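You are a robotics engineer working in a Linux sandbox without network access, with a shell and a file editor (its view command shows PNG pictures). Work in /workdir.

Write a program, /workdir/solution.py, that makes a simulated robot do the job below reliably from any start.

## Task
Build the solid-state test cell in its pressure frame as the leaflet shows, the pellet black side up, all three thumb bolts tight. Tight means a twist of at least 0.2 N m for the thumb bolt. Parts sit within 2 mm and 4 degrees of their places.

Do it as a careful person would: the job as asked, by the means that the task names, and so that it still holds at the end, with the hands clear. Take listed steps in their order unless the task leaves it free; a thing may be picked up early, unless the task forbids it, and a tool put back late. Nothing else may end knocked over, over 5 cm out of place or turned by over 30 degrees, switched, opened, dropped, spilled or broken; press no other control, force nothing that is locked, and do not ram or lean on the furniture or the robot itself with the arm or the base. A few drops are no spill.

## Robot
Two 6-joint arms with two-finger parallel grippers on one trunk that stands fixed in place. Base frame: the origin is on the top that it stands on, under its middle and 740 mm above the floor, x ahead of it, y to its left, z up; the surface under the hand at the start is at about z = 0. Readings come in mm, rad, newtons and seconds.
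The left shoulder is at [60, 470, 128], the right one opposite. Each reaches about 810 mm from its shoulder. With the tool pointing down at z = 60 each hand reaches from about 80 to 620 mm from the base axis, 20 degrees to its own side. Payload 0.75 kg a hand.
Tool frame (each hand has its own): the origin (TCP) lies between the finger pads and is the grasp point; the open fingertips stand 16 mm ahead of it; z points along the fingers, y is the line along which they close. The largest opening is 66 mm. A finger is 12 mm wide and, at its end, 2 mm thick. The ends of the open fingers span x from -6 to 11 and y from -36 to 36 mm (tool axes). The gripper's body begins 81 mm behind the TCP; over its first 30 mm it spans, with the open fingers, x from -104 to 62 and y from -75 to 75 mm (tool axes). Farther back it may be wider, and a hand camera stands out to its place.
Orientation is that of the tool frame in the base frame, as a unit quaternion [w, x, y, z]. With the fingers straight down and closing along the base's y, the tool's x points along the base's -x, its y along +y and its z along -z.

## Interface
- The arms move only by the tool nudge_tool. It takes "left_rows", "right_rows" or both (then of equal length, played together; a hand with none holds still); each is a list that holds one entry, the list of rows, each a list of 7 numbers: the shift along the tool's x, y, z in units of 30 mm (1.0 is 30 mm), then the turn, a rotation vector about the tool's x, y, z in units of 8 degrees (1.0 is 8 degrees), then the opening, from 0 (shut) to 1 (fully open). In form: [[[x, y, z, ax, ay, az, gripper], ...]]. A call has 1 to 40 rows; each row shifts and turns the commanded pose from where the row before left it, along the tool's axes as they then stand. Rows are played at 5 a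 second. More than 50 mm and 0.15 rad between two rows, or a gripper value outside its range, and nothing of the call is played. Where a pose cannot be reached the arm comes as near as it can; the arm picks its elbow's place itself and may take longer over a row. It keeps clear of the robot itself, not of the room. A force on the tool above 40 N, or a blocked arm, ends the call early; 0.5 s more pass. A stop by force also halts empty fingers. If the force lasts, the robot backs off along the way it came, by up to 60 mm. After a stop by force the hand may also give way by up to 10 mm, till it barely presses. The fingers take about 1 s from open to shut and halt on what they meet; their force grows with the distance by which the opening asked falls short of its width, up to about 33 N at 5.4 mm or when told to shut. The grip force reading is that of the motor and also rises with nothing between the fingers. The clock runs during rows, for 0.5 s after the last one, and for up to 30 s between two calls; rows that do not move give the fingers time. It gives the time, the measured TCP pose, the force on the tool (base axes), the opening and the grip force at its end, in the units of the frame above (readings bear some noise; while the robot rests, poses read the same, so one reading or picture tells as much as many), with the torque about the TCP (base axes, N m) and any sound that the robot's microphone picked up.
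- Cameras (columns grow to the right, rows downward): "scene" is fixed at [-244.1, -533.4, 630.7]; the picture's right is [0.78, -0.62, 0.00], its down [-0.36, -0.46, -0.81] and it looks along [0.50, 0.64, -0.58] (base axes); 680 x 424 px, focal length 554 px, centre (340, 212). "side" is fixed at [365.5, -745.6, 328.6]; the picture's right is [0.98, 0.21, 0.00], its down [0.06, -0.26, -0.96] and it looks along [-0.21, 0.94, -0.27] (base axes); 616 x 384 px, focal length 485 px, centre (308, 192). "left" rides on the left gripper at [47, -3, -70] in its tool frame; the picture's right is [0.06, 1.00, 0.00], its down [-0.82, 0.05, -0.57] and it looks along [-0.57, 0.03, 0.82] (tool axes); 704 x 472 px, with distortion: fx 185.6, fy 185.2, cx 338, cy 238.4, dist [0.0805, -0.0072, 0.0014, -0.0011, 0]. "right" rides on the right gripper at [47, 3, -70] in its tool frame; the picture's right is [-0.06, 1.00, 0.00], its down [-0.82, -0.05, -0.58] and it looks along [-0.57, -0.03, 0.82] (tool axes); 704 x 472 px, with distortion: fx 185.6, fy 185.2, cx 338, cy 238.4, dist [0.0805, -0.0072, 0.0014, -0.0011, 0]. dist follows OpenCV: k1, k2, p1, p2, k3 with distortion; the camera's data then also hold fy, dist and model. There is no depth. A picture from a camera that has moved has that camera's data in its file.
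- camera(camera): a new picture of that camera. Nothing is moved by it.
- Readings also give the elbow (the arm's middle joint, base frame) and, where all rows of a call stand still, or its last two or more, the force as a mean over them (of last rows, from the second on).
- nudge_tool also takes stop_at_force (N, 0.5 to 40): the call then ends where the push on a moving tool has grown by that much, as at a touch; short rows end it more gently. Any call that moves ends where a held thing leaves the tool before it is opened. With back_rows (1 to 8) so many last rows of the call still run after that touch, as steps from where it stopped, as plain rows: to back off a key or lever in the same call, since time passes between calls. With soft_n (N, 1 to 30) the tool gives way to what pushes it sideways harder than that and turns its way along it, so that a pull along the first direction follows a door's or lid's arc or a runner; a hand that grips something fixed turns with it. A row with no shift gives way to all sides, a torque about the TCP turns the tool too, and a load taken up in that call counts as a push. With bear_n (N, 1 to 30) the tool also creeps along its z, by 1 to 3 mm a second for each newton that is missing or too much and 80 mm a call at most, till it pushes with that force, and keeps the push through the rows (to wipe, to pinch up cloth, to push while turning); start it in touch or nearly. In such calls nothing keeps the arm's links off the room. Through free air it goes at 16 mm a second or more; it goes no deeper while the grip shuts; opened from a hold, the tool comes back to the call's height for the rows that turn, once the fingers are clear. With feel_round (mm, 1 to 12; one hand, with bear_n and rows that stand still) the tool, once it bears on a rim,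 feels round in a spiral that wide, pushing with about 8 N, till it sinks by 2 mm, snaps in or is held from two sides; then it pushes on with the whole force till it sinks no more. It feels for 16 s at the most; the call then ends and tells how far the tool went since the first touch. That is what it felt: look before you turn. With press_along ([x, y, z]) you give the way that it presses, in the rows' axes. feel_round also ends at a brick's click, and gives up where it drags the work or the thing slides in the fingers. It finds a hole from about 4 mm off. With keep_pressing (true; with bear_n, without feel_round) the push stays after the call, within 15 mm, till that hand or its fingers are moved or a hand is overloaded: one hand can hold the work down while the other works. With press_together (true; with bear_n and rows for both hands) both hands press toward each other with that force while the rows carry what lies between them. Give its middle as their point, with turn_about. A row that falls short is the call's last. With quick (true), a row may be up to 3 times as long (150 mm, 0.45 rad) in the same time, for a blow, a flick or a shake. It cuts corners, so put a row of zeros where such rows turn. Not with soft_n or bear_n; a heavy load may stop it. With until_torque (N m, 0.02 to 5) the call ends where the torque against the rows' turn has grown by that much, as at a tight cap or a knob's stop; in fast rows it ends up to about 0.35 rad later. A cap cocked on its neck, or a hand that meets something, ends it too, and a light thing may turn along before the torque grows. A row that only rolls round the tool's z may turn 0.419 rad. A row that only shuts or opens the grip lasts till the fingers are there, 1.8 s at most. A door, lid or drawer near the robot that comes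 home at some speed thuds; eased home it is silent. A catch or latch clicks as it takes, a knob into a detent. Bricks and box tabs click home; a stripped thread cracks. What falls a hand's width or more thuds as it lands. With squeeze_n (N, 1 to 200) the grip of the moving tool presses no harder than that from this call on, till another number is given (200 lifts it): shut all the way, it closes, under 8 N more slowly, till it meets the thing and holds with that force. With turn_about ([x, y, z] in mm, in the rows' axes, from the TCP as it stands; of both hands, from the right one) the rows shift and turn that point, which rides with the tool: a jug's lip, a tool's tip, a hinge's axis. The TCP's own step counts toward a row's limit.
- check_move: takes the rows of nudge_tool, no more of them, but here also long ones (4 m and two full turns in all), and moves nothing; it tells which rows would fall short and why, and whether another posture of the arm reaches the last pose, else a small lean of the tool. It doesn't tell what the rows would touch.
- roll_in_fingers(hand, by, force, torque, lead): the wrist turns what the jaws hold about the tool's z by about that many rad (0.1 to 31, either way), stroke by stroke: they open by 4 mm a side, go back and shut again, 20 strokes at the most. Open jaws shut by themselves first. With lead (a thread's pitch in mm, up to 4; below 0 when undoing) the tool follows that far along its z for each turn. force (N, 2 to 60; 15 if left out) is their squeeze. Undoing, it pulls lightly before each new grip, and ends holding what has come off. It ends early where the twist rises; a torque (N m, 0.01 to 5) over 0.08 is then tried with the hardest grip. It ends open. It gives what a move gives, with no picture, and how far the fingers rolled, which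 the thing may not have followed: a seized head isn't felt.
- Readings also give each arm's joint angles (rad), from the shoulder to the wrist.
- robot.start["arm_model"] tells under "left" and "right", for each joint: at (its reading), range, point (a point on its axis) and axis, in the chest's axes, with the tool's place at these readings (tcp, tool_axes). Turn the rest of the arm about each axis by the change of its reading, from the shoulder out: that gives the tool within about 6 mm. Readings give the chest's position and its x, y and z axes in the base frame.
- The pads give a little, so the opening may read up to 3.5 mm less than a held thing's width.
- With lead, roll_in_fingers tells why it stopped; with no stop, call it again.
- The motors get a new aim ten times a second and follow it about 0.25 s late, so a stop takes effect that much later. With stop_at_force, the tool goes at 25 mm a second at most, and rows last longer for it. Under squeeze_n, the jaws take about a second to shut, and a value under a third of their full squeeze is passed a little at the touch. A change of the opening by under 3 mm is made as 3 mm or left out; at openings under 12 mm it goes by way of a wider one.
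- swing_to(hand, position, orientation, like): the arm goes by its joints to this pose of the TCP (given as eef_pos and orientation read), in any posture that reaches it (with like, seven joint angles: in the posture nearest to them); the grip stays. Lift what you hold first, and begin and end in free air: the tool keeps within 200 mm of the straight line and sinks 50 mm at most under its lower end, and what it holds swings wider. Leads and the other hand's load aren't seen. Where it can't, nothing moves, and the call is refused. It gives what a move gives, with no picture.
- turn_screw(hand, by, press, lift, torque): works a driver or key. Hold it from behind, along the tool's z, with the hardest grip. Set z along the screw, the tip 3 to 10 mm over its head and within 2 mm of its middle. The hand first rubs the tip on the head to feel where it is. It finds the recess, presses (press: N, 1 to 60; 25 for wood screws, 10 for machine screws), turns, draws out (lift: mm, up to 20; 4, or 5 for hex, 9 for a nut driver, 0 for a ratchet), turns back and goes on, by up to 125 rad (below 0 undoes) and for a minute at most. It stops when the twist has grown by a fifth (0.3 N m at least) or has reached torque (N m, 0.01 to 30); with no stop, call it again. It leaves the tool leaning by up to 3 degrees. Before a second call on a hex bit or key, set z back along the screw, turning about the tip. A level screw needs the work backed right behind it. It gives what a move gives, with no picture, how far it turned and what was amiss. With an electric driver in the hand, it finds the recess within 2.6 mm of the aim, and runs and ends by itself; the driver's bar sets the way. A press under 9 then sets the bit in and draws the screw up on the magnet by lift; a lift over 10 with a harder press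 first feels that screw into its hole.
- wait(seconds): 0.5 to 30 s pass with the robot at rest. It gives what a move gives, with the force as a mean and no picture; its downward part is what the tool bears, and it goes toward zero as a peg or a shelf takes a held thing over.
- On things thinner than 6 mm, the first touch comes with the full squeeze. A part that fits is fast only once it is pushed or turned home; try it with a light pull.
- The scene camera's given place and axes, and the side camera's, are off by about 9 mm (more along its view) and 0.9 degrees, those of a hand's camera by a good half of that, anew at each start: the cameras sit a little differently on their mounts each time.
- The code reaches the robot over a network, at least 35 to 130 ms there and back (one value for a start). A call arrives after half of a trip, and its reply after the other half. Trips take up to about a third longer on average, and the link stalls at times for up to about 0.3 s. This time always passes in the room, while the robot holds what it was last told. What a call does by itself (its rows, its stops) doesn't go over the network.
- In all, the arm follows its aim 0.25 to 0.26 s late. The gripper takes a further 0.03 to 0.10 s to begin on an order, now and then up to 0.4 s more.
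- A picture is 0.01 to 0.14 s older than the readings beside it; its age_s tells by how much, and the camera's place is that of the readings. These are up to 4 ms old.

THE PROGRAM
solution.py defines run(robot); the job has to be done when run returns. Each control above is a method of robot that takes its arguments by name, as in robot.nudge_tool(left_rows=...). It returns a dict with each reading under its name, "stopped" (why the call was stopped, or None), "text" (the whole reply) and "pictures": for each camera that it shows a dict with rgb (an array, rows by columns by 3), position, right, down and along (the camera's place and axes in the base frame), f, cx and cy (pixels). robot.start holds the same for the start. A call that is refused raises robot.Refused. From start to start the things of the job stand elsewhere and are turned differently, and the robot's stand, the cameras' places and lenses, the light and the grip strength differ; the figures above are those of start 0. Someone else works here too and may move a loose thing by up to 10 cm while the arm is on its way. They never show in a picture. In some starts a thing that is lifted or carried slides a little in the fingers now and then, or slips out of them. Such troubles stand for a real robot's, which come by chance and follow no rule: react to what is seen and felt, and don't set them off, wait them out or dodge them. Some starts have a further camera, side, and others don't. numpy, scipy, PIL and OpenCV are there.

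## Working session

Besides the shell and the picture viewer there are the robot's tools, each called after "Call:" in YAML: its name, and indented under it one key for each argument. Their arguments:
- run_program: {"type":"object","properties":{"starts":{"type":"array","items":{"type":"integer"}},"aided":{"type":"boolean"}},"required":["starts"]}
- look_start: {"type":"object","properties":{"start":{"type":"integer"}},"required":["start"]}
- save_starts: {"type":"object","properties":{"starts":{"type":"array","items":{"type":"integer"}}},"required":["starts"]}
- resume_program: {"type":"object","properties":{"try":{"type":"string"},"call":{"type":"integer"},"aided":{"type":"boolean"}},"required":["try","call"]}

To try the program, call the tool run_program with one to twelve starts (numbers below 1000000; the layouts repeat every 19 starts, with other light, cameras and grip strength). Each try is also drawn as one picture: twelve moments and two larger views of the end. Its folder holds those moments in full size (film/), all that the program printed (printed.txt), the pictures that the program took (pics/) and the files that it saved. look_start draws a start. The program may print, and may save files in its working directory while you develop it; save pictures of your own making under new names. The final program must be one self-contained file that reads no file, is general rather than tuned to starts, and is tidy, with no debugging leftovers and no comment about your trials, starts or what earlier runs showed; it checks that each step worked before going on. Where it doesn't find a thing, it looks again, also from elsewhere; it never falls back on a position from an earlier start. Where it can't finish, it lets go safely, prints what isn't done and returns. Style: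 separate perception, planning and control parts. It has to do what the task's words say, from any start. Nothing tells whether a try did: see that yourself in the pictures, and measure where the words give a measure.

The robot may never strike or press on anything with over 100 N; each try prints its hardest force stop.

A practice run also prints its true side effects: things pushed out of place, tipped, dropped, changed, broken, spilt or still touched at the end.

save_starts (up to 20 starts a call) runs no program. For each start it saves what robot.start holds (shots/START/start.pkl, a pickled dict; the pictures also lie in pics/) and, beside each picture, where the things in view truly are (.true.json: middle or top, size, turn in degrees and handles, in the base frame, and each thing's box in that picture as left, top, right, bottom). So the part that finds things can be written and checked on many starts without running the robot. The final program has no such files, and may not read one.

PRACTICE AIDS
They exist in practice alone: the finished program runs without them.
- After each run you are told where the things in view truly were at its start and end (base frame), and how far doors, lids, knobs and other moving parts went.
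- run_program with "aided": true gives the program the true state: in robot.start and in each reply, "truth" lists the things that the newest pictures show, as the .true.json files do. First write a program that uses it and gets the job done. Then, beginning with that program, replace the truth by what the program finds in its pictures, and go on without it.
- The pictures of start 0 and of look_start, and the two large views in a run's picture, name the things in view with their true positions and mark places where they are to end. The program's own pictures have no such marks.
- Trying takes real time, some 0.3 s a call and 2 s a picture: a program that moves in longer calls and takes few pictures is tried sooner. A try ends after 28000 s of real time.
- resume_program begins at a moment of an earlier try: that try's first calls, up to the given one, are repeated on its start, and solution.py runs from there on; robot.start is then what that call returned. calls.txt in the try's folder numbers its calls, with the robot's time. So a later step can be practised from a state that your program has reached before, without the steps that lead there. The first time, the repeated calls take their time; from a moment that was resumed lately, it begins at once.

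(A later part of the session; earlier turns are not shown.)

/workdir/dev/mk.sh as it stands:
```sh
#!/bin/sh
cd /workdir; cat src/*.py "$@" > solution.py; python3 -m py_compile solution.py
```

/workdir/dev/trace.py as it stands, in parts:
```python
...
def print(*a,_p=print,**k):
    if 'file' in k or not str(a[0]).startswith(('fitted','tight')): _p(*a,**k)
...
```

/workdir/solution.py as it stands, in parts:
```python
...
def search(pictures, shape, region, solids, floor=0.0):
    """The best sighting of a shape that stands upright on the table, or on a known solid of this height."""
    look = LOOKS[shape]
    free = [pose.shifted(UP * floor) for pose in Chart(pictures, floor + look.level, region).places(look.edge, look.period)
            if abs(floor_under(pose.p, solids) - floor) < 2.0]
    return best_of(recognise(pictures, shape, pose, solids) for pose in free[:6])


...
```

```bash
cd /workdir; cat > dev/lint.py <<'EOF'
import ast,builtins,sys,symtable,re
src=open(sys.argv[1] if len(sys.argv)>1 else 'solution.py').read()
top=symtable.symtable(src,'s','exec')
defined={s.get_name() for s in top.get_symbols() if s.is_assigned() or s.is_imported() or s.is_namespace()}|set(dir(builtins))
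used=set()
def walk(t):
    for s in t.get_symbols():
        if s.is_global() and s.is_referenced():
            used.add(s.get_name())
            if s.get_name() not in defined: print('undefined',s.get_name(),'in',t.get_name())
        if t.get_type()=='function' and s.is_local() and not s.is_referenced() and not s.is_parameter() and s.get_name()!='_' and not any(s.get_name() in [x.get_name() for x in c.get_symbols()] for c in t.get_children()): print('unused local',s.get_name(),'in',t.get_name())
    for c in t.get_children(): walk(c)
walk(top)
print('unused globals',sorted(n for n in defined-set(dir(builtins)) if len(re.findall(r'\b'+n+r'\b',src))<2))
tree=ast.parse(src)
for c in ast.walk(tree):
    if isinstance(c,ast.ClassDef):
        for f in c.body:
            if isinstance(f,ast.FunctionDef) and not f.name.startswith('__') and not re.search(r'\.'+f.name+r'\b',src): print('unused method',c.name,f.name)
print('long lines',sum(len(l)>130 for l in src.split('\n')), 'lines',src.count('\n'))
EOF
sh dev/mk.sh; python3 dev/lint.py; sh dev/mk.sh dev/trace.py; cat dev/load.py dev/truth.py; cat dev/an30.py
```

```text
unused local middle in fit_pose
unused local spread in fit_pose
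unused local mount in misfits
unused local shape in find_fingertips
unused local doubt in find_fingertips
unused local other in spot_base
unused local side in overview
unused local cloud in plan_strokes
unused local places in paced
unused local link in __init__
unused globals ['run']
long lines 1 lines 2030
import glob,pickle,sys
for f in sorted(glob.glob('/workdir/src/*.py')): exec(compile(open(f).read(),f,'exec'))
np.set_printoptions(linewidth=220,suppress=True,precision=2)
def old_pictures(run):
    """pictures of the early data runs with nominal poses"""
    L=pickle.load(open(f'/workdir/runs/{run}/log.pkl','rb')); st=L[0]['r']; last=st; out=[]
    K={h:Kinematics(st['arm_model'][h],np.array([0,0,128.])) for h in('left','right')}
    rd=lambda r,h:np.array(r[h+'_joint angles'])[JOINTS]*K[h].signs
    M={h:Pose(st[h+'_eef_pos'],Rotation.from_quat(np.roll(st[h+'_orientation'],-1)).as_matrix()).inverse()@camera_pose(st['pictures'][h]) for h in K}
    for e in L:
        if 'left_eef_pos' in e['r']: last=e['r']
        if e['call']=='camera' and e['kw']['camera'] in K:
            h=e['kw']['camera']; a=rd(last,h)
            p=Picture(e['r']['pictures'][h],a,K[h].forward(a),M[h],last[h+'_opening']); p.h=h; p.tag=e['tag']; p.truth=e['r'].get('truth'); out.append(p)
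    return out,K,M,st
def sheet(ims,cols,name):
    ims=list(ims)
    while len(ims)%cols: ims.append(ims[0]*0)
    cv2.imwrite(name,np.vstack([np.hstack(ims[i:i+cols]) for i in range(0,len(ims),cols)]))
def crop(pic,pts,size=300,half=None,extra=(),centre=None):
    uv=pic.project(pts); c=(uv.min(0)+uv.max(0))/2 if centre is None else centre; half=half or np.ptp(uv,axis=0).max()/2+8; k=size/(2*half)
    A=np.array([[k,0,size/2-k*c[0]],[0,k,size/2-k*c[1]]]); im=cv2.warpAffine(np.ascontiguousarray(pic.rgb[:,:,::-1]),A,(size,size),flags=cv2.INTER_CUBIC)
    for col,P in[((0,0,255),pts)]+list(extra):
        if len(P):
            for u in pic.project(P)@A[:,:2].T+A[:,2]: cv2.circle(im,(int(u[0]*4),int(u[1]*4)),4,col,-1,cv2.LINE_AA,2)
    return im

def old_calibrated(st_,fingers=True):
    P,K,M,st=old_pictures(f'011_start{st_}'); C={h:Calibration(K[h],M[h]) for h in K}
    t=[t for t in st['truth'] if t['name']=='pressure frame base'][0]; base=Pose(at_height(t['centre'],0),rot_z(t['yaw']*DEG))
    def update():
        for p in P: p.tool=C[p.h].tool(p.angles); p.mount=C[p.h].mount; p.mask_fingers()
    if fingers:
        for h in K:
            for p in [p for p in P if p.h==h and p.tag=='survey'][:2]:
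                f=find_fingertips(p)
                if f.support>.6: C[h].note_fingers(p,f)
        base=calibrate(list(C.values()),base)
    update()
    for search,doubt in((35,[15]*3+[.05]*3),(4,[3]*3+[.02]*3)):
        for h in K: C[h].base_sightings=[]
        for p in P:
            f=fit_pose(p,BASE,base,doubt,search); p.basefit=f
            if f.support*f.points>(100 if search>10 else 70) and f.support>.75: C[p.h].note_base(p,f)
        base=calibrate(list(C.values()),base); update()
    return P,C,base,st
def calibrated_pictures():
    D=pickle.load(open('/workdir/tmp/cal.pkl','rb'))
    for s,(P,base,truth) in D.items():
        for p in P: p.start=s; p.base=base; yield p
def revive(p):
    q=Picture(dict(rgb=p.rgb,f=p.focal[0],fy=p.focal[1],cx=p.centre[0],cy=p.centre[1],dist=p.distortion),p.angles,p.tool,p.mount,p.opening); q.mask_fingers()
    for k in('tag','truth','h','start','base'): setattr(q,k,getattr(p,k,None))
    return q

import os
def run_pictures(run,pick=lambda e:True):
    """pictures of a logged run, with the poses believed at the time"""
    L=pickle.load(open(f'/workdir/runs/{run}/log.pkl','rb')); L=L[0] if isinstance(L,tuple) else L
    files=sorted(f for f in glob.glob(f'/workdir/runs/{run}/pics/*.png') if not os.path.basename(f).startswith('000'))
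    for e in L:
        if not pick(e): continue
        f,c,d=e['lens']; p=Picture(dict(rgb=cv2.imread(files[e['n']-1])[:,:,::-1].copy(),f=f[0],fy=f[1],cx=c[0],cy=c[1],dist=d),e['angles'],Pose(*e['tool']),Pose(*e['mount']),e['opening'])
        p.mask_fingers(); p.e=e; p.tag=e['tag']; p.base=e['base'] and Pose(*e['base']); p.h=e['side']; yield p
def zoom(p,point,half=45,size=300,label=None,pts=()):
    c=p.project(np.array(point,float)); k=size/(2*half); A=np.array([[-k,0,size/2+k*c[0]],[0,-k,size/2+k*c[1]]])
    im=cv2.warpAffine(np.ascontiguousarray(p.rgb[:,:,::-1]),A,(size,size),flags=cv2.INTER_CUBIC)
    if len(pts):
        for u in p.project(pts)@A[:,:2].T+A[:,2]: cv2.circle(im,(int(u[0]*4),int(u[1]*4)),4,(0,0,255),-1,cv2.LINE_AA,2)
    cv2.putText(im,label or p.tag,(3,12),0,.45,(0,255,255),1); return im

def survey_set(run,calibrated=True):
    """survey pictures with the run's final calibration recovered from its logged base pictures"""
    s=int(run.split('start')[1]); st=pickle.load(open(f'/workdir/shots/{s if s<38 else s%19}/start.pkl','rb'))
    class R: start=st
    W=World(); L=Link(R); A={h:Arm(L,h,W) for h in('left','right')}
    P=list(run_pictures(run,lambda e:e['tag'] in('survey','fingers','base')))
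    for h in A: A[h].calibration.nominal_mount=[p for p in P if p.h==h][0].mount
    for p in P: p.arm=A[p.h]
    def update():
        for p in P: p.tool=p.arm.calibration.tool(p.angles); p.mount=p.arm.calibration.mount; p.mask_fingers()
    update()
    for p in P:
        if p.tag=='fingers':
            f=find_fingertips(p)
            if f.support>.6: p.arm.calibration.note_fingers(p,f)
    C=[a.calibration for a in A.values()]; base=calibrate(C,P[0].base); update()
    if calibrated:
        for search,doubt in((35,[15]*3+[.05]*3),(4,[3]*3+[.02]*3)):
            for c in C: c.base_sightings=[]
            for p in P:
                if p.tag=='base' or calibrated=='all':
                    f=fit_pose(p,BASE,base,doubt,search)
                    if f.support*f.points>70 and f.support>.7: p.arm.calibration.note_base(p,f)
            base=calibrate(C,base); update()
    return P,A,base
import json,numpy as np
def truth(s):
    seen={}
    for c in ['scene','side','left','right']:
        try: t=json.load(open(f'/workdir/shots/{s}/pics/000_{c}.true.json'))
        except FileNotFoundError: continue
        for th in t['things']: seen[(th['name'],tuple(th['centre']))]=th
    T={}
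    for (n,c),th in sorted(seen.items()): T.setdefault(n,[]).append(th)
    return T
exec(open('dev/load.py').read()); exec(open('dev/truth.py').read()); import time
N={PLATE:'pressure plate',CUP:'white insulator cup',CAP:'black insulator cap',BODY:'cell body',BRASS_PISTON:'brass piston',JACKET:'steel jacket',STEEL_PISTON:'steel piston'}
for run in sys.argv[1:]:
    s=int(run.split('start')[1])%19
    P,A,_=survey_set(run,False); S=[p for p in P if p.tag=='survey']; T=truth(s); t0=time.time(); C=[a.calibration for a in A.values()]
    solids=[(ARM_FOOT,Pose([60,y,0])) for y in(470,-470)]+[(MAST_FOOT,Pose([0,0,0]))]; tb=T['pressure frame base'][0]
    g=spot_base(S); print(run,['%s%.2f:%d'%(p.h[0],f.support,apart(f.pose.p,tb['centre'])) for p,f in g],round(time.time()-t0))
    for p,f in g: p.arm.calibration.note_base(p,f)
    base=Pose(at_height(g[0][1].pose.p,0),rot_z(g[0][1].pose.yaw))
    for search_,doubt in((25,[15]*3+[.05]*3),(6,[4]*3+[.02]*3),(0,0)):
        base=calibrate(C,base)
        for p in S: p.tool=p.arm.calibration.tool(p.angles); p.mount=p.arm.calibration.mount; p.mask_fingers()
        if not search_: break
        for c in C: c.base_sightings=[]
        for p in S:
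            f=fit_pose(p,BASE,base,doubt,search_)
            if f.support*f.points>60 and f.support>.7: p.arm.calibration.note_base(p,f)
    base=orient(S,base,90*DEG,[(SOCKET,q) for q in BOLT_PLACES]); sh=base.p[:2]-tb['centre'][:2]
    print('  base',sh,round(wrap(base.yaw-tb['yaw']*DEG)/DEG,1),[len(c.base_sightings) for c in C],round(time.time()-t0)); solids.append((BASE,base))
    sl=np.mean([t['centre'] for t in T['spacer sleeve']],0); ry=T['spacer sleeve'][0]['yaw']*DEG; ty=T['cell pellet'][0]['yaw']*DEG
    out=[]
    for shape,true,yaw,marks in((RACK,sl+rot_z(ry)@[0,25,0],ry,[(SLEEVE,[x,-25,8]) for x in(-52,0,52)]),(TRAY,T['cell pellet'][0]['centre']+rot_z(ty)@[21.5,0,0],ty,[(RING,[x,0,22]) for x in(22.5,68.5)])):
        f=search(S,shape,TABLE,solids); f.pose=orient(S,f.pose,np.pi,marks); solids.append((shape,f.pose)); out.append('%.2f %s %.1f'%(f.support,np.round(f.pose.p[:2]-sh-true[:2]),wrap(f.pose.yaw-yaw)/DEG))
    f=search_leaflet(S,solids); out.append('leaflet %.2f %s %.1f'%(f.support,np.round(f.pose.p[:2]),f.pose.yaw/DEG) if f.pose else 'NO LEAFLET'); solids.append((LEAFLET,f.pose)); print('  ',' | '.join(out)); out=[]
    for shape,n in N.items():
        f=search(S,shape,TABLE,solids); t=T[n][0]; true=t['centre']+(rot_z(t['yaw']*DEG)@[0,-11.25,0] if shape is PLATE else np.zeros(3)); solids.append((shape,f.pose))
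        f2=search(S,shape,TABLE,solids)
        out.append('%s %.2f (%.2f) %.0f'%(n[-6:],f.support,f2.support,apart(f.pose.p[:2]-sh,true)))
    print('  ',' | '.join(out),round(time.time()-t0))
```

Call:
run_program:
  starts: [19,22]

```text
start 19: the program ran to its end; ended at 2034 s after 1728 calls; force stops 0; side effects: none; picture: runs/022_start19/film.png
truly, at the start (base frame, mm): pressure frame base middle [244.0, 105.0, 11.0], turned 1.0 degrees; white insulator cup middle [195.0, 322.0, 7.0], turned -180.0 degrees; steel piston middle [198.0, 261.0, 19.0], turned 146.0 degrees; seal ring middle [324.0, 256.0, 24.0], turned -91.0 degrees; cell body middle [-4.0, 295.0, 19.0], turned 170.0 degrees; steel jacket middle [136.0, -28.0, 12.0], turned 67.0 degrees; cell pellet middle [325.0, 300.0, 25.0], turned -91.0 degrees; seal ring middle [323.0, 210.0, 24.0], turned -91.0 degrees; brass piston middle [318.0, 545.0, 12.0], turned -144.0 degrees; black insulator cap middle [391.0, -222.0, 7.0], turned -67.0 degrees; pressure plate middle [111.0, -152.0, 14.0], turned -51.0 degrees; spacer sleeve middle [252.0, -25.0, 54.0], turned -87.0 degrees; spacer sleeve middle [255.0, -77.0, 54.0], turned -87.0 degrees; spacer sleeve middle [258.0, -129.0, 54.0], turned -87.0 degrees; thumb bolt middle [299.0, -23.0, 63.0], turned -87.0 degrees; thumb bolt middle [304.0, -76.0, 63.0], turned -87.0 degrees
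truly, at the end (base frame, mm): pressure frame base middle [244.0, 106.0, 11.0], turned 1.0 degrees; white insulator cup middle [244.0, 106.0, 24.0], turned -145.0 degrees; steel piston middle [244.0, 107.0, 46.0], turned 170.0 degrees; seal ring middle [244.0, 107.0, 45.0], turned -96.0 degrees; cell body middle [120.0, 71.0, 19.0], turned -86.0 degrees; steel jacket middle [139.0, 72.0, 20.0], turned -87.0 degrees; seal ring middle [245.0, 107.0, 41.0], turned -77.0 degrees; brass piston middle [243.0, 105.0, 83.0], turned 134.0 degrees; black insulator cap middle [243.0, 105.0, 98.0], turned -36.0 degrees; pressure plate middle [253.0, 100.0, 115.0], turned -118.0 degrees; spacer sleeve middle [242.0, 151.0, 61.0], turned -152.0 degrees; spacer sleeve middle [205.0, 82.0, 61.0], turned -173.0 degrees; spacer sleeve middle [283.0, 84.0, 61.0], turned -20.0 degrees; thumb bolt middle [243.0, 151.0, 74.0], turned -82.0 degrees; thumb bolt middle [130.0, -6.0, 8.0], turned 78.0 degrees; thumb bolt middle [306.0, -128.0, 63.0], turned -87.0 degrees
trouble: the thumb bolt won't go in
trouble: the thumb bolt won't go in
trouble: the thumb bolt won't go in
trouble: the thumb bolt is not where it was
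trouble: the thumb bolt can't be found standing upright
trouble: the thumb bolt is not where it was
trouble: the thumb bolt can't be found standing upright
Stopped because the thumb bolt can't be found standing upright. Not done: fit the thumb bolt, fit the thumb bolt, tighten a thumb bolt, tighten a thumb bolt, tighten a thumb bolt.

start 22: the program ran to its end; ended at 1044 s after 940 calls; force stops 0; side effects: none; picture: runs/022_start22/film.png
truly, at the start (base frame, mm): pressure frame base middle [225.0, 6.0, 11.0], turned 49.0 degrees; white insulator cup middle [320.0, 415.0, 7.0], turned -26.0 degrees; steel piston middle [211.0, 314.0, 19.0], turned -75.0 degrees; seal ring middle [363.0, 198.0, 24.0], turned -99.0 degrees; cell body middle [195.0, 160.0, 19.0], turned 62.0 degrees; steel jacket middle [362.0, 51.0, 12.0], turned -13.0 degrees; cell pellet middle [370.0, 242.0, 25.0], turned -99.0 degrees; seal ring middle [355.0, 153.0, 24.0], turned -99.0 degrees; brass piston middle [526.0, 305.0, 12.0], turned 107.0 degrees; black insulator cap middle [358.0, -66.0, 7.0], turned -93.0 degrees; pressure plate middle [69.0, -268.0, 14.0], turned 82.0 degrees; spacer sleeve middle [272.0, -136.0, 54.0], turned -113.0 degrees; spacer sleeve middle [252.0, -184.0, 54.0], turned -113.0 degrees; spacer sleeve middle [231.0, -232.0, 54.0], turned -113.0 degrees; thumb bolt middle [315.0, -155.0, 63.0], turned -113.0 degrees; thumb bolt middle [296.0, -204.0, 63.0], turned -113.0 degrees
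truly, at the end (base frame, mm): pressure frame base middle [225.0, 6.0, 11.0], turned 49.0 degrees; white insulator cup middle [225.0, 6.0, 24.0], turned -70.0 degrees; steel piston middle [225.0, 6.0, 46.0], turned -101.0 degrees; seal ring middle [221.0, -25.0, 23.0], turned 120.0 degrees; cell body middle [180.0, -10.0, 40.0], turned 114.0 degrees; steel jacket middle [181.0, -10.0, 41.0], turned -68.0 degrees; cell pellet middle [224.0, 7.0, 68.0], turned -129.0 degrees; seal ring middle [225.0, 6.0, 41.0], turned -121.0 degrees; brass piston middle [224.0, 4.0, 83.0], turned -33.0 degrees; black insulator cap middle [224.0, 4.0, 98.0], turned -75.0 degrees; pressure plate middle [69.0, -268.0, 14.0], turned 82.0 degrees; spacer sleeve middle [272.0, -136.0, 54.0], turned -114.0 degrees; spacer sleeve middle [191.0, 36.0, 61.0], turned -3.0 degrees; spacer sleeve middle [230.0, -231.0, 54.0], turned -113.0 degrees; thumb bolt middle [314.0, -155.0, 63.0], turned -114.0 degrees; thumb bolt middle [294.0, -204.0, 63.0], turned -114.0 degrees
trouble: no clear way for the right arm
trouble: no clear way for the right arm
trouble: no clear way for the right arm
trouble: no clear way for the right arm
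trouble: no clear way for the right arm
trouble: no clear way for the right arm
trouble: no clear way for the right arm
Stopped because no clear way for the right arm. Not done: fit the spacer sleeve, fit the spacer sleeve, fit the pressure plate, fit the thumb bolt, fit the thumb bolt, fit the thumb bolt, tighten a thumb bolt, tighten a thumb bolt, tighten a thumb bolt.
```

```bash
cd /workdir; head -150 runs/022_start19/notes.txt | cut -c1-330
```

```text
  87   search 85 27.0 0.79 [279.49, -78.01, 0.0]
  87   search 98 12.0 0.98 [324.62, 277.05, 0.0]
  87   search 59 13.6 0.58 [102.37, -160.55, 0.0]
  87   search 20 14 0.93 [194.37, 321.13, 0.0]
  87   search 20 14 0.86 [391.57, -223.37, 0.0]
  87   search 20 38 0.85 [-5.39, 294.86, 0.0]
  87   search 16 24 0.86 [318.05, 546.79, 0.0]
  87   search 20 24 0.77 [136.12, -30.03, 0.0]
  87   search 16 38 0.82 [197.95, 259.51, 0.0]
  87 stock 16 3 [5, 2]
 182 survey [244.56, 104.51, 0.0] 0.66 [12, 6] [[0.66, -0.16, 0.24, -1.51, -0.1, -2.83], [-0.59, -0.2, 0.08, 1.86, -0.19, -0.99]]
 182 TAKE white cup left 0 [194.65, 321.63, 0.0] to [244.56, 104.51, 17.0]
 193   loose #37 [0.2, 0.04, 0.31] 0.91 150 [0.32, 0.09, -0.05]
 198   loose #38 [-0.02, 0.06, -0.16] 0.9 150 
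 206   loose #39 [0.72, 0.35, 0.01] 0.87 127 
 209   hold [2.63, 0.01, 21.91] 39.2 12.9
 216   held #40 [-0.05, -0.04, 0.14] [0.24, -0.22, -0.0] 0.77 127 z 38.92
 216   base #40 [-0.12, 0.23, 0.28, 0.08]
 233   feed 4.0 3.5(0.4,-0.3) 1.5(-0.2,0.8) 1.5(-0.2,0.8) 1.5(-0.2,0.7) 1.6(0.5,-0.3) 1.5(0.5,-0.3) 1.6(0.5,-0.3) 1.6(0.5,-0.3) 1.2(-0.3,-0.9) 0.2(-0.7,0.5) -1.2(-0.5,-0.4) -1.3(-0.2,-1.0) -2.5(-0.3,0.1) -2.8(-0.3,-0.5) -3.7(-0.3,0.3) -3.9(-0.2,0.1) -4.0(-0.1,-0.1) -4.0(-0.1,-0.1) -4.4(-0.1,-0.1)
 233   held #41 [-0.22, 0.02, 0.25] [0.18, -0.37, -0.0] 0.79 98 z 16.64
 239   base #42 [0.18, -0.24, 0.03, -0.05]
 239   fitted white cup [-0.29, 0.08, 16.99] 0.14 0.84 121
 239 TAKE steel piston left 0 [198.44, 260.25, 0.0] to [244.62, 104.5, 27.0]
 242   loose #43 [-0.02, -0.32, -0.55] 0.78 114 [0.17, 0.07, -0.1]
 247   loose #44 [-0.01, 0.18, 0.19] 0.73 105 
 251   loose #45 [0.23, 0.77, 0.11] 0.68 63 
 253   hold [2.87, 0.06, 35.82] 12.2 17.3
 259   held #46 [-0.09, 0.3, -0.12] [-0.09, 0.07, -0.0] 0.67 63 z 48.76
 259   base #46 [0.06, 0.08, 0.12, -0.15]
 259   fitted white cup [-0.43, 0.02, 16.99] 0.1 0.88 64
 272   feed 4.0 3.5(1.0,-0.1) 1.3(-0.0,-0.4) 1.3(-0.1,-0.8) 0.3(0.2,-0.1) -0.6(0.2,-0.3) -0.6(0.2,0.2) -1.7(-0.5,-0.1) -2.3(-0.0,-1.1) -2.6(0.1,-0.6) -2.7(0.0,-0.5) -4.5(-0.4,1.0) -4.4(-0.8,1.1) -4.5(-0.9,1.2) -4.5(-0.8,1.2) -4.6(-0.5,0.6)
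 272   held #47 [-0.71, -0.23, 0.63] [-0.18, -0.54, -0.0] 0.81 41 z 25.88
 279   base #48 [-0.27, 0.1, -0.15, 0.12]
 279   fitted steel piston [-0.37, -0.13, 25.88] 0.36 0.8 91
 279 TAKE lower seal ring left 0 [323.89, 210.22, 22.0] to [244.41, 104.68, 39.0]
 283   loose #49 [-0.36, -0.57, 0.03] 0.99 65 [-0.33, 0.82, 0.48]
 289   loose #50 [0.14, 0.17, 0.25] 0.94 65 
 295   loose #51 [0.26, -0.83, -0.02] 0.83 52 
 298   hold [3.44, -0.03, 17.32] 21.6 4.2
 305   held #52 [0.33, 0.04, -0.21] [-0.04, -0.25, 0.0] 0.68 53 z 83.24
 305   base #52 [0.28, 0.06, 0.14, -0.12]
 305   fitted steel piston [-0.72, 0.09, 26.92] 0.11 0.69 66
 314   feed 26.0 2.8(1.0,-0.1) 1.1(-0.1,0.2) 1.2(0.2,-0.2) 1.2(0.1,-0.3) 1.2(0.1,-0.3) 1.4(0.2,-0.6) 1.5(0.2,0.2) 1.6(0.5,-0.6) 1.2(0.3,-0.6)
 314   held #53 [-0.08, -0.02, -0.19] [-0.03, -0.18, 0.0] 0.71 52 z 66.58
 314   base #53 [-0.42, -0.36, 0.04, 0.13]
 314   fitted steel piston [-0.47, 0.01, 26.96] 0.18 0.78 46
 317   feed 26.0 2.5(-0.0,-0.4) 2.7(0.1,-1.6) 2.4(0.3,-0.7)
 317   held #54 [0.04, 0.0, -0.05] [-0.04, -0.16, 0.0] 0.71 52 z 67.45
 317   base #54 [0.32, 0.13, 0.11, -0.01]
 317   fitted steel piston [-0.57, 0.09, 26.96] 0.11 0.82 46
 344   feed 26.0 4.5(-0.8,-0.8) 4.0(-1.3,-1.9) 2.9(-1.1,-1.7) 2.3(-0.6,0.3) 2.4(-0.3,-0.0) 2.3(0.3,-1.4) 1.2(-0.6,0.9) -0.7(-0.5,-0.0) -1.3(-0.6,0.1) -2.6(-0.6,0.3) -3.8(-0.2,-0.5) -5.2(-0.4,-0.3) -5.2(-0.7,-0.1) -6.1(-0.3,0.4) -6.7(-0.3,0.6) -7.2(0.0,-0.4) -7.3(0.0,-0.8) -8.7(-0.3,0.4) -11.8(-0.5,0.9) -14.0(0.3,-0.4) -15.6(0.4,
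 344   held #55 [0.27, 0.2, 0.07] [0.06, -0.11, 0.0] 0.97 12 z 39.07
 350   base #56 [0.09, -0.19, 0.24, -0.11]
 350   fitted lower seal ring [0.37, -0.38, 38.63] 0.11 0.98 24
 350 TAKE cell body left 35 [-4.6, 294.67, 0.0] to [130.0, 250.0, 0.0]
 359   loose #57 [-0.37, -0.48, 0.13] 0.89 214 [0.19, 0.24, 0.23]
 365   loose #58 [0.22, 0.15, 0.28] 0.8 203 
 369   loose #59 [-0.33, -0.91, 0.03] 0.77 174 
 371   hold [16.02, 0.14, 31.83] 29.2 12.5
 377   held #60 [-0.08, 0.07, 0.05] [-0.21, -0.36, 0.14] 0.79 176 z 18.22
 387   feed 0.0 3.6(1.1,0.1) 2.1(0.9,0.3) 0.6(0.4,1.6) 1.9(0.9,-0.1) 1.9(-0.1,0.2) 0.6(0.3,0.3) 0.4(1.8,-0.8) 0.2(1.3,-0.5) 0.1(0.0,-0.6) 0.0(-0.2,-0.3)
 395 TAKE cell body left 0 [129.71, 250.02, 0.0] to [244.69, 104.31, 43.0]
 400   loose #61 [0.9, -0.04, -0.38] 0.86 210 [0.08, 0.22, 0.24]
 405   loose #62 [-0.19, 0.21, 0.51] 0.81 209 
 407   loose #63 [-0.36, -0.27, -0.22] 0.79 155 
 410   hold [2.77, 0.16, 33.29] 29.2 12.2
 416   held #64 [-0.08, -0.1, 0.22] [0.14, 0.2, 0.0] 0.73 157 z 82.66
 416   base #64 [-0.46, 0.17, -0.05, 0.07]
 416   fitted steel piston [-0.98, 2.12, 26.98] 0.1 1.0 20
 427   feed 22.0 4.1(-0.9,0.8) 3.0(-0.3,-0.3) 2.9(0.2,-1.0) 2.1(0.3,0.1) 1.4(0.3,0.2) 1.3(0.3,-0.3) -0.0(0.2,0.7) -0.6(-0.2,0.8) -0.6(0.4,0.2) -0.6(0.1,-0.0) -0.6(0.1,0.1) -0.5(-0.1,0.4)
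 427   held #65 [0.05, 0.03, -0.09] [-0.03, -0.09, 0.0] 0.75 156 z 64.49
 427   base #65 [0.29, 0.21, 0.28, 0.03]
 427   fitted steel piston [-0.57, 0.09, 27.0] 0.09 0.0 0
 440   feed 22.0 2.0(0.5,0.8) 2.0(0.0,-1.2) 2.1(-0.8,-0.4) 2.1(-0.8,-0.4) 2.2(0.8,0.3) 2.2(0.8,0.3) 2.2(0.8,0.3) 2.1(-1.3,-0.2) 2.1(0.0,-0.5) 0.5(-0.1,0.8) -0.7(0.0,0.5) -0.7(0.1,0.2) -0.9(0.2,0.2) -0.9(0.1,0.5) -0.9(0.1,0.5)
 440   held #66 [-0.03, 0.0, -0.01] [-0.04, -0.08, 0.0] 0.75 156 z 64.37
 440   base #66 [0.09, -0.26, 0.17, 0.03]
 440   fitted steel piston [-0.57, 0.09, 27.0] 0.09 0.0 0
 449   feed 22.0 2.2(-0.3,0.5) 2.4(0.1,-0.3) 1.6(-0.1,-0.5) 0.2(-0.1,0.4) -0.7(-0.3,0.7) -0.6(-0.1,0.4) -0.7(0.3,-0.1) -0.8(-0.0,0.3) -0.8(-0.0,0.3)
 449   held #67 [-0.12, -0.0, 0.03] [0.02, -0.17, -0.0] 0.73 156 z 64.34
 449   base #67 [-0.12, 0.23, 0.27, -0.03]
 449   fitted steel piston [-0.91, 1.68, 26.97] 0.09 1.0 14
 477   feed 22.0 1.9(0.3,1.6) 1.6(1.2,0.7) 0.4(-0.4,0.8) 1.3(-0.5,0.2) 2.0(-0.0,0.2) 0.9(0.3,-0.5) 0.7(0.3,-1.0) -1.7(-0.4,-0.1) -1.8(-0.3,-0.3) -3.0(0.0,-0.2) -3.1(0.1,-0.4) -4.4(0.3,0.3) -4.5(0.0,0.2) -5.4(-0.3,-0.6) -5.8(-0.0,-0.1) -6.7(-0.2,-0.2) -6.8(-0.2,-0.1) -7.7(0.1,-0.4) -9.0(0.1,-0.1) -11.3(0.2,-0.1) -13.9(0.3,0.1) -1
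 477   held #68 [0.09, 0.02, -0.03] [-0.04, 0.07, 0.0] 0.78 156 z 42.23
 483   base #69 [0.01, -0.0, -0.1, 0.08]
 483   fitted cell body [-1.2, 0.36, 42.55] 0.46 0.82 210
 483 TAKE steel jacket right 16 [136.74, -29.1, 0.0] to [244.51, 104.66, 49.0]
 498   loose #70 [-0.49, 2.06, 0.76] 0.57 160 [-0.66, -0.03, -0.0]
 505   loose #71 [-0.09, 0.05, 1.06] 0.5 160 
 512   loose #72 [0.78, -0.14, 0.38] 0.49 121 
 515   hold [7.32, 0.15, 23.57] 39.2 18.5
 523   held #73 [0.04, -0.05, -0.05] [-0.16, -0.41, 0.05] 0.68 123 z 97.14
 523   base #73 [0.2, -0.5, 0.28, -0.04]
 523   fitted cell body [-1.16, 0.53, 43.01] 0.25 0.65 98
 557   feed 32.0 1.9(1.2,-0.2) 1.9(1.1,-0.2) 2.0(0.9,-0.3) 2.1(0.9,-0.2) 1.8(-0.6,0.2) 3.3(-0.4,-0.1) 1.4(-0.3,0.6) 2.0(0.3,-0.6) 1.5(0.2,0.4) 1.4(0.0,0.0) 1.2(0.4,0.2) -1.6(-0.0,-0.6) -2.1(-0.0,-0.1) -2.0(-0.1,0.1) -2.7(-0.0,0.1) -5.9(-0.4,-0.6) -8.9(0.1,0.4) -9.7(0.2,1.2) -10.0(0.0,0.9) -13.6(0.3,-0.1) -14.4(0.1,0.4) -14.3(0.1
 557   held #74 [0.26, -0.23, -0.29] [0.03, 1.81, -0.02] 0.64 54 z 49.87
 563   base #75 [0.07, 0.5, 0.17, -0.09]
 563   fitted steel jacket [-0.69, 0.9, 48.21] 1.26 0.59 80
 563 TAKE pellet left 0 [324.68, 299.91, 22.0] to [244.78, 104.66, 65.0]
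 575   loose #76 [0.24, -0.1, -0.37] 0.85 52 [-0.84, 0.12, -0.1]
 581   loose #77 [0.19, -0.04, -0.04] 0.89 51 
 585   loose #78 [-0.5, 0.3, 0.05] 1.0 24 
 588   hold [3.75, 0.08, 19.39] 11.9 6.0
 595   held #79 [0.01, 0.01, 0.09] [0.0, -0.06, 0.0] 0.99 24 z 95.77
 595   base #79 [-0.56, -0.38, -0.15, 0.03]
 595   fitted cell body [-0.88, 0.63, 42.95] 0.09 0.9 80
 612   feed 3.4 4.0(1.0,0.1) 2.7(0.7,0.5) 2.7(0.5,0.3) 2.8(0.4,0.3) 2.8(-0.8,-0.6) 2.4(-0.3,-1.0) 2.5(-0.1,0.2) 1.8(0.5,0.0) 1.3(-0.1,0.2) 1.3(-0.1,0.3) 1.3(-0.6,-0.4) 0.2(-0.6,0.1) -0.3(-0.6,0.1) -0.4(-0.7,0.2) -1.2(-0.4,-0.1) -1.8(-0.4,-0.1) -2.1(-0.6,0.1) -2.5(-0.3,-0.4) -2.7(-0.2,-0.6)
 612   held #80 [0.17, 0.03, -0.33] [0.02, -0.27, 0.0] 1.0 16 z 75.7
 618   base #81 [0.12, 0.28, 0.15, 0.01]
 618 TAKE upper seal ring left 0 [324.58, 256.38, 22.0] to [244.33, 104.56, 78.2]
 622   loose #82 [-0.16, -0.38, 0.09] 0.99 65 [-0.36, 0.8, 0.47]
 626   loose #83 [0.05, 0.05, 0.04] 0.89 65 
 635   loose #84 [0.31, -0.47, 0.69] 0.77 54 
 638   hold [2.32, 0.12, 17.28] 21.2 4.3
 642   held #85 [0.19, -0.0, -0.11] [0.01, -0.18, 0.0] 0.73 53 z 99.27
 642   base #85 [0.03, 0.18, -0.01, 0.09]
 642   fitted cell body [-1.25, 2.37, 42.93] 0.17 0.38 129
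 660   feed 2.5 2.7(-0.4,-0.6) 1.2(-0.7,-0.1) 0.6(-0.8,0.2) 2.1(0.6,-0.1) 2.2(0.6,-0.1) 2.2(0.6,-0.1) 2.2(0.6,-0.1) 2.2(0.6,-0.1) 1.0(-0.1,-0.1) 0.6(-0.1,-0.2) 0.5(-0.3,-0.2) -0.2(0.1,-0.2) -1.0(-0.1,0.2) -1.2(-0.0,-0.3) -2.4(0.2,0.1) -2.7(0.2,0.0) -3.3(-0.3,-0.3) -3.5(0.1,-0.3) -4.4(-0.2,-0.3) -4.5(-0.2,-0.2) -5.2(0.0,-0.3)
 660   held #86 [-0.22, -0.08, 0.09] [-0.04, 0.04, -0.0] 0.75 31 z 75.73
 667   base #87 [-0.05, -0.01, 0.02, -0.08]
 667   fitted upper seal ring [-2.25, 4.88, 77.88] 0.06 0.35 45
 673   base #89 [0.01, -0.09, -0.15, -0.0]
 673   fitted upper seal ring [-1.61, 2.5, 77.94] 0.05 0.6 45
 673   base #89 [-0.31, 0.14, -0.5, -0.03]
 673   fitted upper seal ring [-2.35, -0.14, 77.78] 0.07 0.79 45
 673 TAKE brass piston left 0 [316.98, 546.97, 0.0] to [244.02, 104.77, 71.0]
 679   loose #90 [0.34, -1.95, -0.14] 0.91 83 [-0.76, 0.35, 1.09]
 684   loose #91 [-0.24, 0.25, 0.23] 0.87 82 
 687   loose #92 [-0.15, -1.13, -0.03] 0.93 51 
 689   hold [2.2, 0.13, 29.55] 31.0 17.5
 698   held #93 [-0.11, -0.0, -0.19] [0.04, -0.43, 0.0] 0.98 51 z 100.62
 698   base #93 [0.64, -0.58, 0.07, 0.03]
 698   fitted cell body [-1.9, 1.75, 42.99] 0.05 0.38 84
 724   feed 11.5 1.9(0.5,-0.2) 2.2(0.0,0.8) 2.2(0.1,0.6) 2.2(0.1,0.6) 2.3(-0.1,0.5) 2.4(0.1,0.2) 1.4(0.7,-1.2) 1.1(0.3,-0.5) 0.9(-0.4,-1.1) -0.2(-0.0,-0.8) -0.9(0.1,-0.9) -1.0(0.0,-0.8) -1.6(-0.1,-0.8) -2.3(0.2,-0.9) -2.5(-0.1,-1.0) -4.2(0.5,-0.7) -6.2(-0.2,-1.5) -5.7(-0.3,-1.6) -6.1(-0.3,-0.4) -7.7(-0.4,-0.5) -7.8(-0.5,-0.4) -9
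 724   held #94 [-0.18, 0.09, 0.33] [-0.13, -0.15, -0.0] 0.99 52 z 69.64
 730   base #95 [0.25, 0.16, 0.32, -0.06]
 730   fitted brass piston [-1.05, -0.01, 70.21] 0.09 0.89 82
 730 TAKE black cap right 16 [391.72, -223.62, 0.0] to [244.91, 104.35, 91.0]
 740   loose #96 [0.4, 2.81, -1.31] 0.88 103 [-0.84, 0.11, -0.09]
 747   loose #97 [0.43, 0.92, 0.65] 0.85 103 
 753   loose #98 [0.18, 0.63, 0.01] 0.88 72 
 756   hold [5.27, -0.1, 21.45] 38.9 13.1
 765   held #99 [0.09, -0.02, -0.06] [0.09, 0.11, -0.03] 0.87 72 z 113.44
 765   base #99 [0.07, -0.24, -0.3, 0.05]
 765   fitted brass piston [-0.84, 1.09, 70.99] 0.18 0.89 49
 785   feed 4.0 4.0(0.4,0.6) 2.6(0.4,0.9) 3.3(-0.1,-0.5) 3.8(0.4,1.0) 1.2(0.2,0.3) 2.9(-0.2,0.3) 3.0(-0.3,-0.0) 3.3(-0.2,0.2) 3.1(0.1,1.2) 1.8(-0.4,0.1) -0.2(0.4,-0.8) 0.4(0.1,0.1) -1.1(-0.2,-0.6) -1.0(-0.1,-0.2) -1.7(-0.1,0.4) -2.1(-0.2,-0.1) -3.2(-0.1,0.2) -3.4(-0.0,0.2) -3.8(-0.2,0.5) -4.7(0.2,0.8) -4.6(0.0,0.2) -4.6(0.2,1.1)
 785   held #100 [-0.02, -0.01, 0.04] [0.15, 0.42, -0.04] 0.87 72 z 89.79
 791   base #101 [-0.14, -0.43, -0.02, 0.08]
 791   fitted black cap [-0.69, 1.49, 89.68] 0.26 0.85 103
 791 TAKE spacer sleeve left 0 [253.6, -25.46, 8.0] to [244.28, 148.67, 15.5]
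 807   loose #102 [0.09, 0.06, 0.09] 0.99 120 [0.51, 0.1, -0.08]
```

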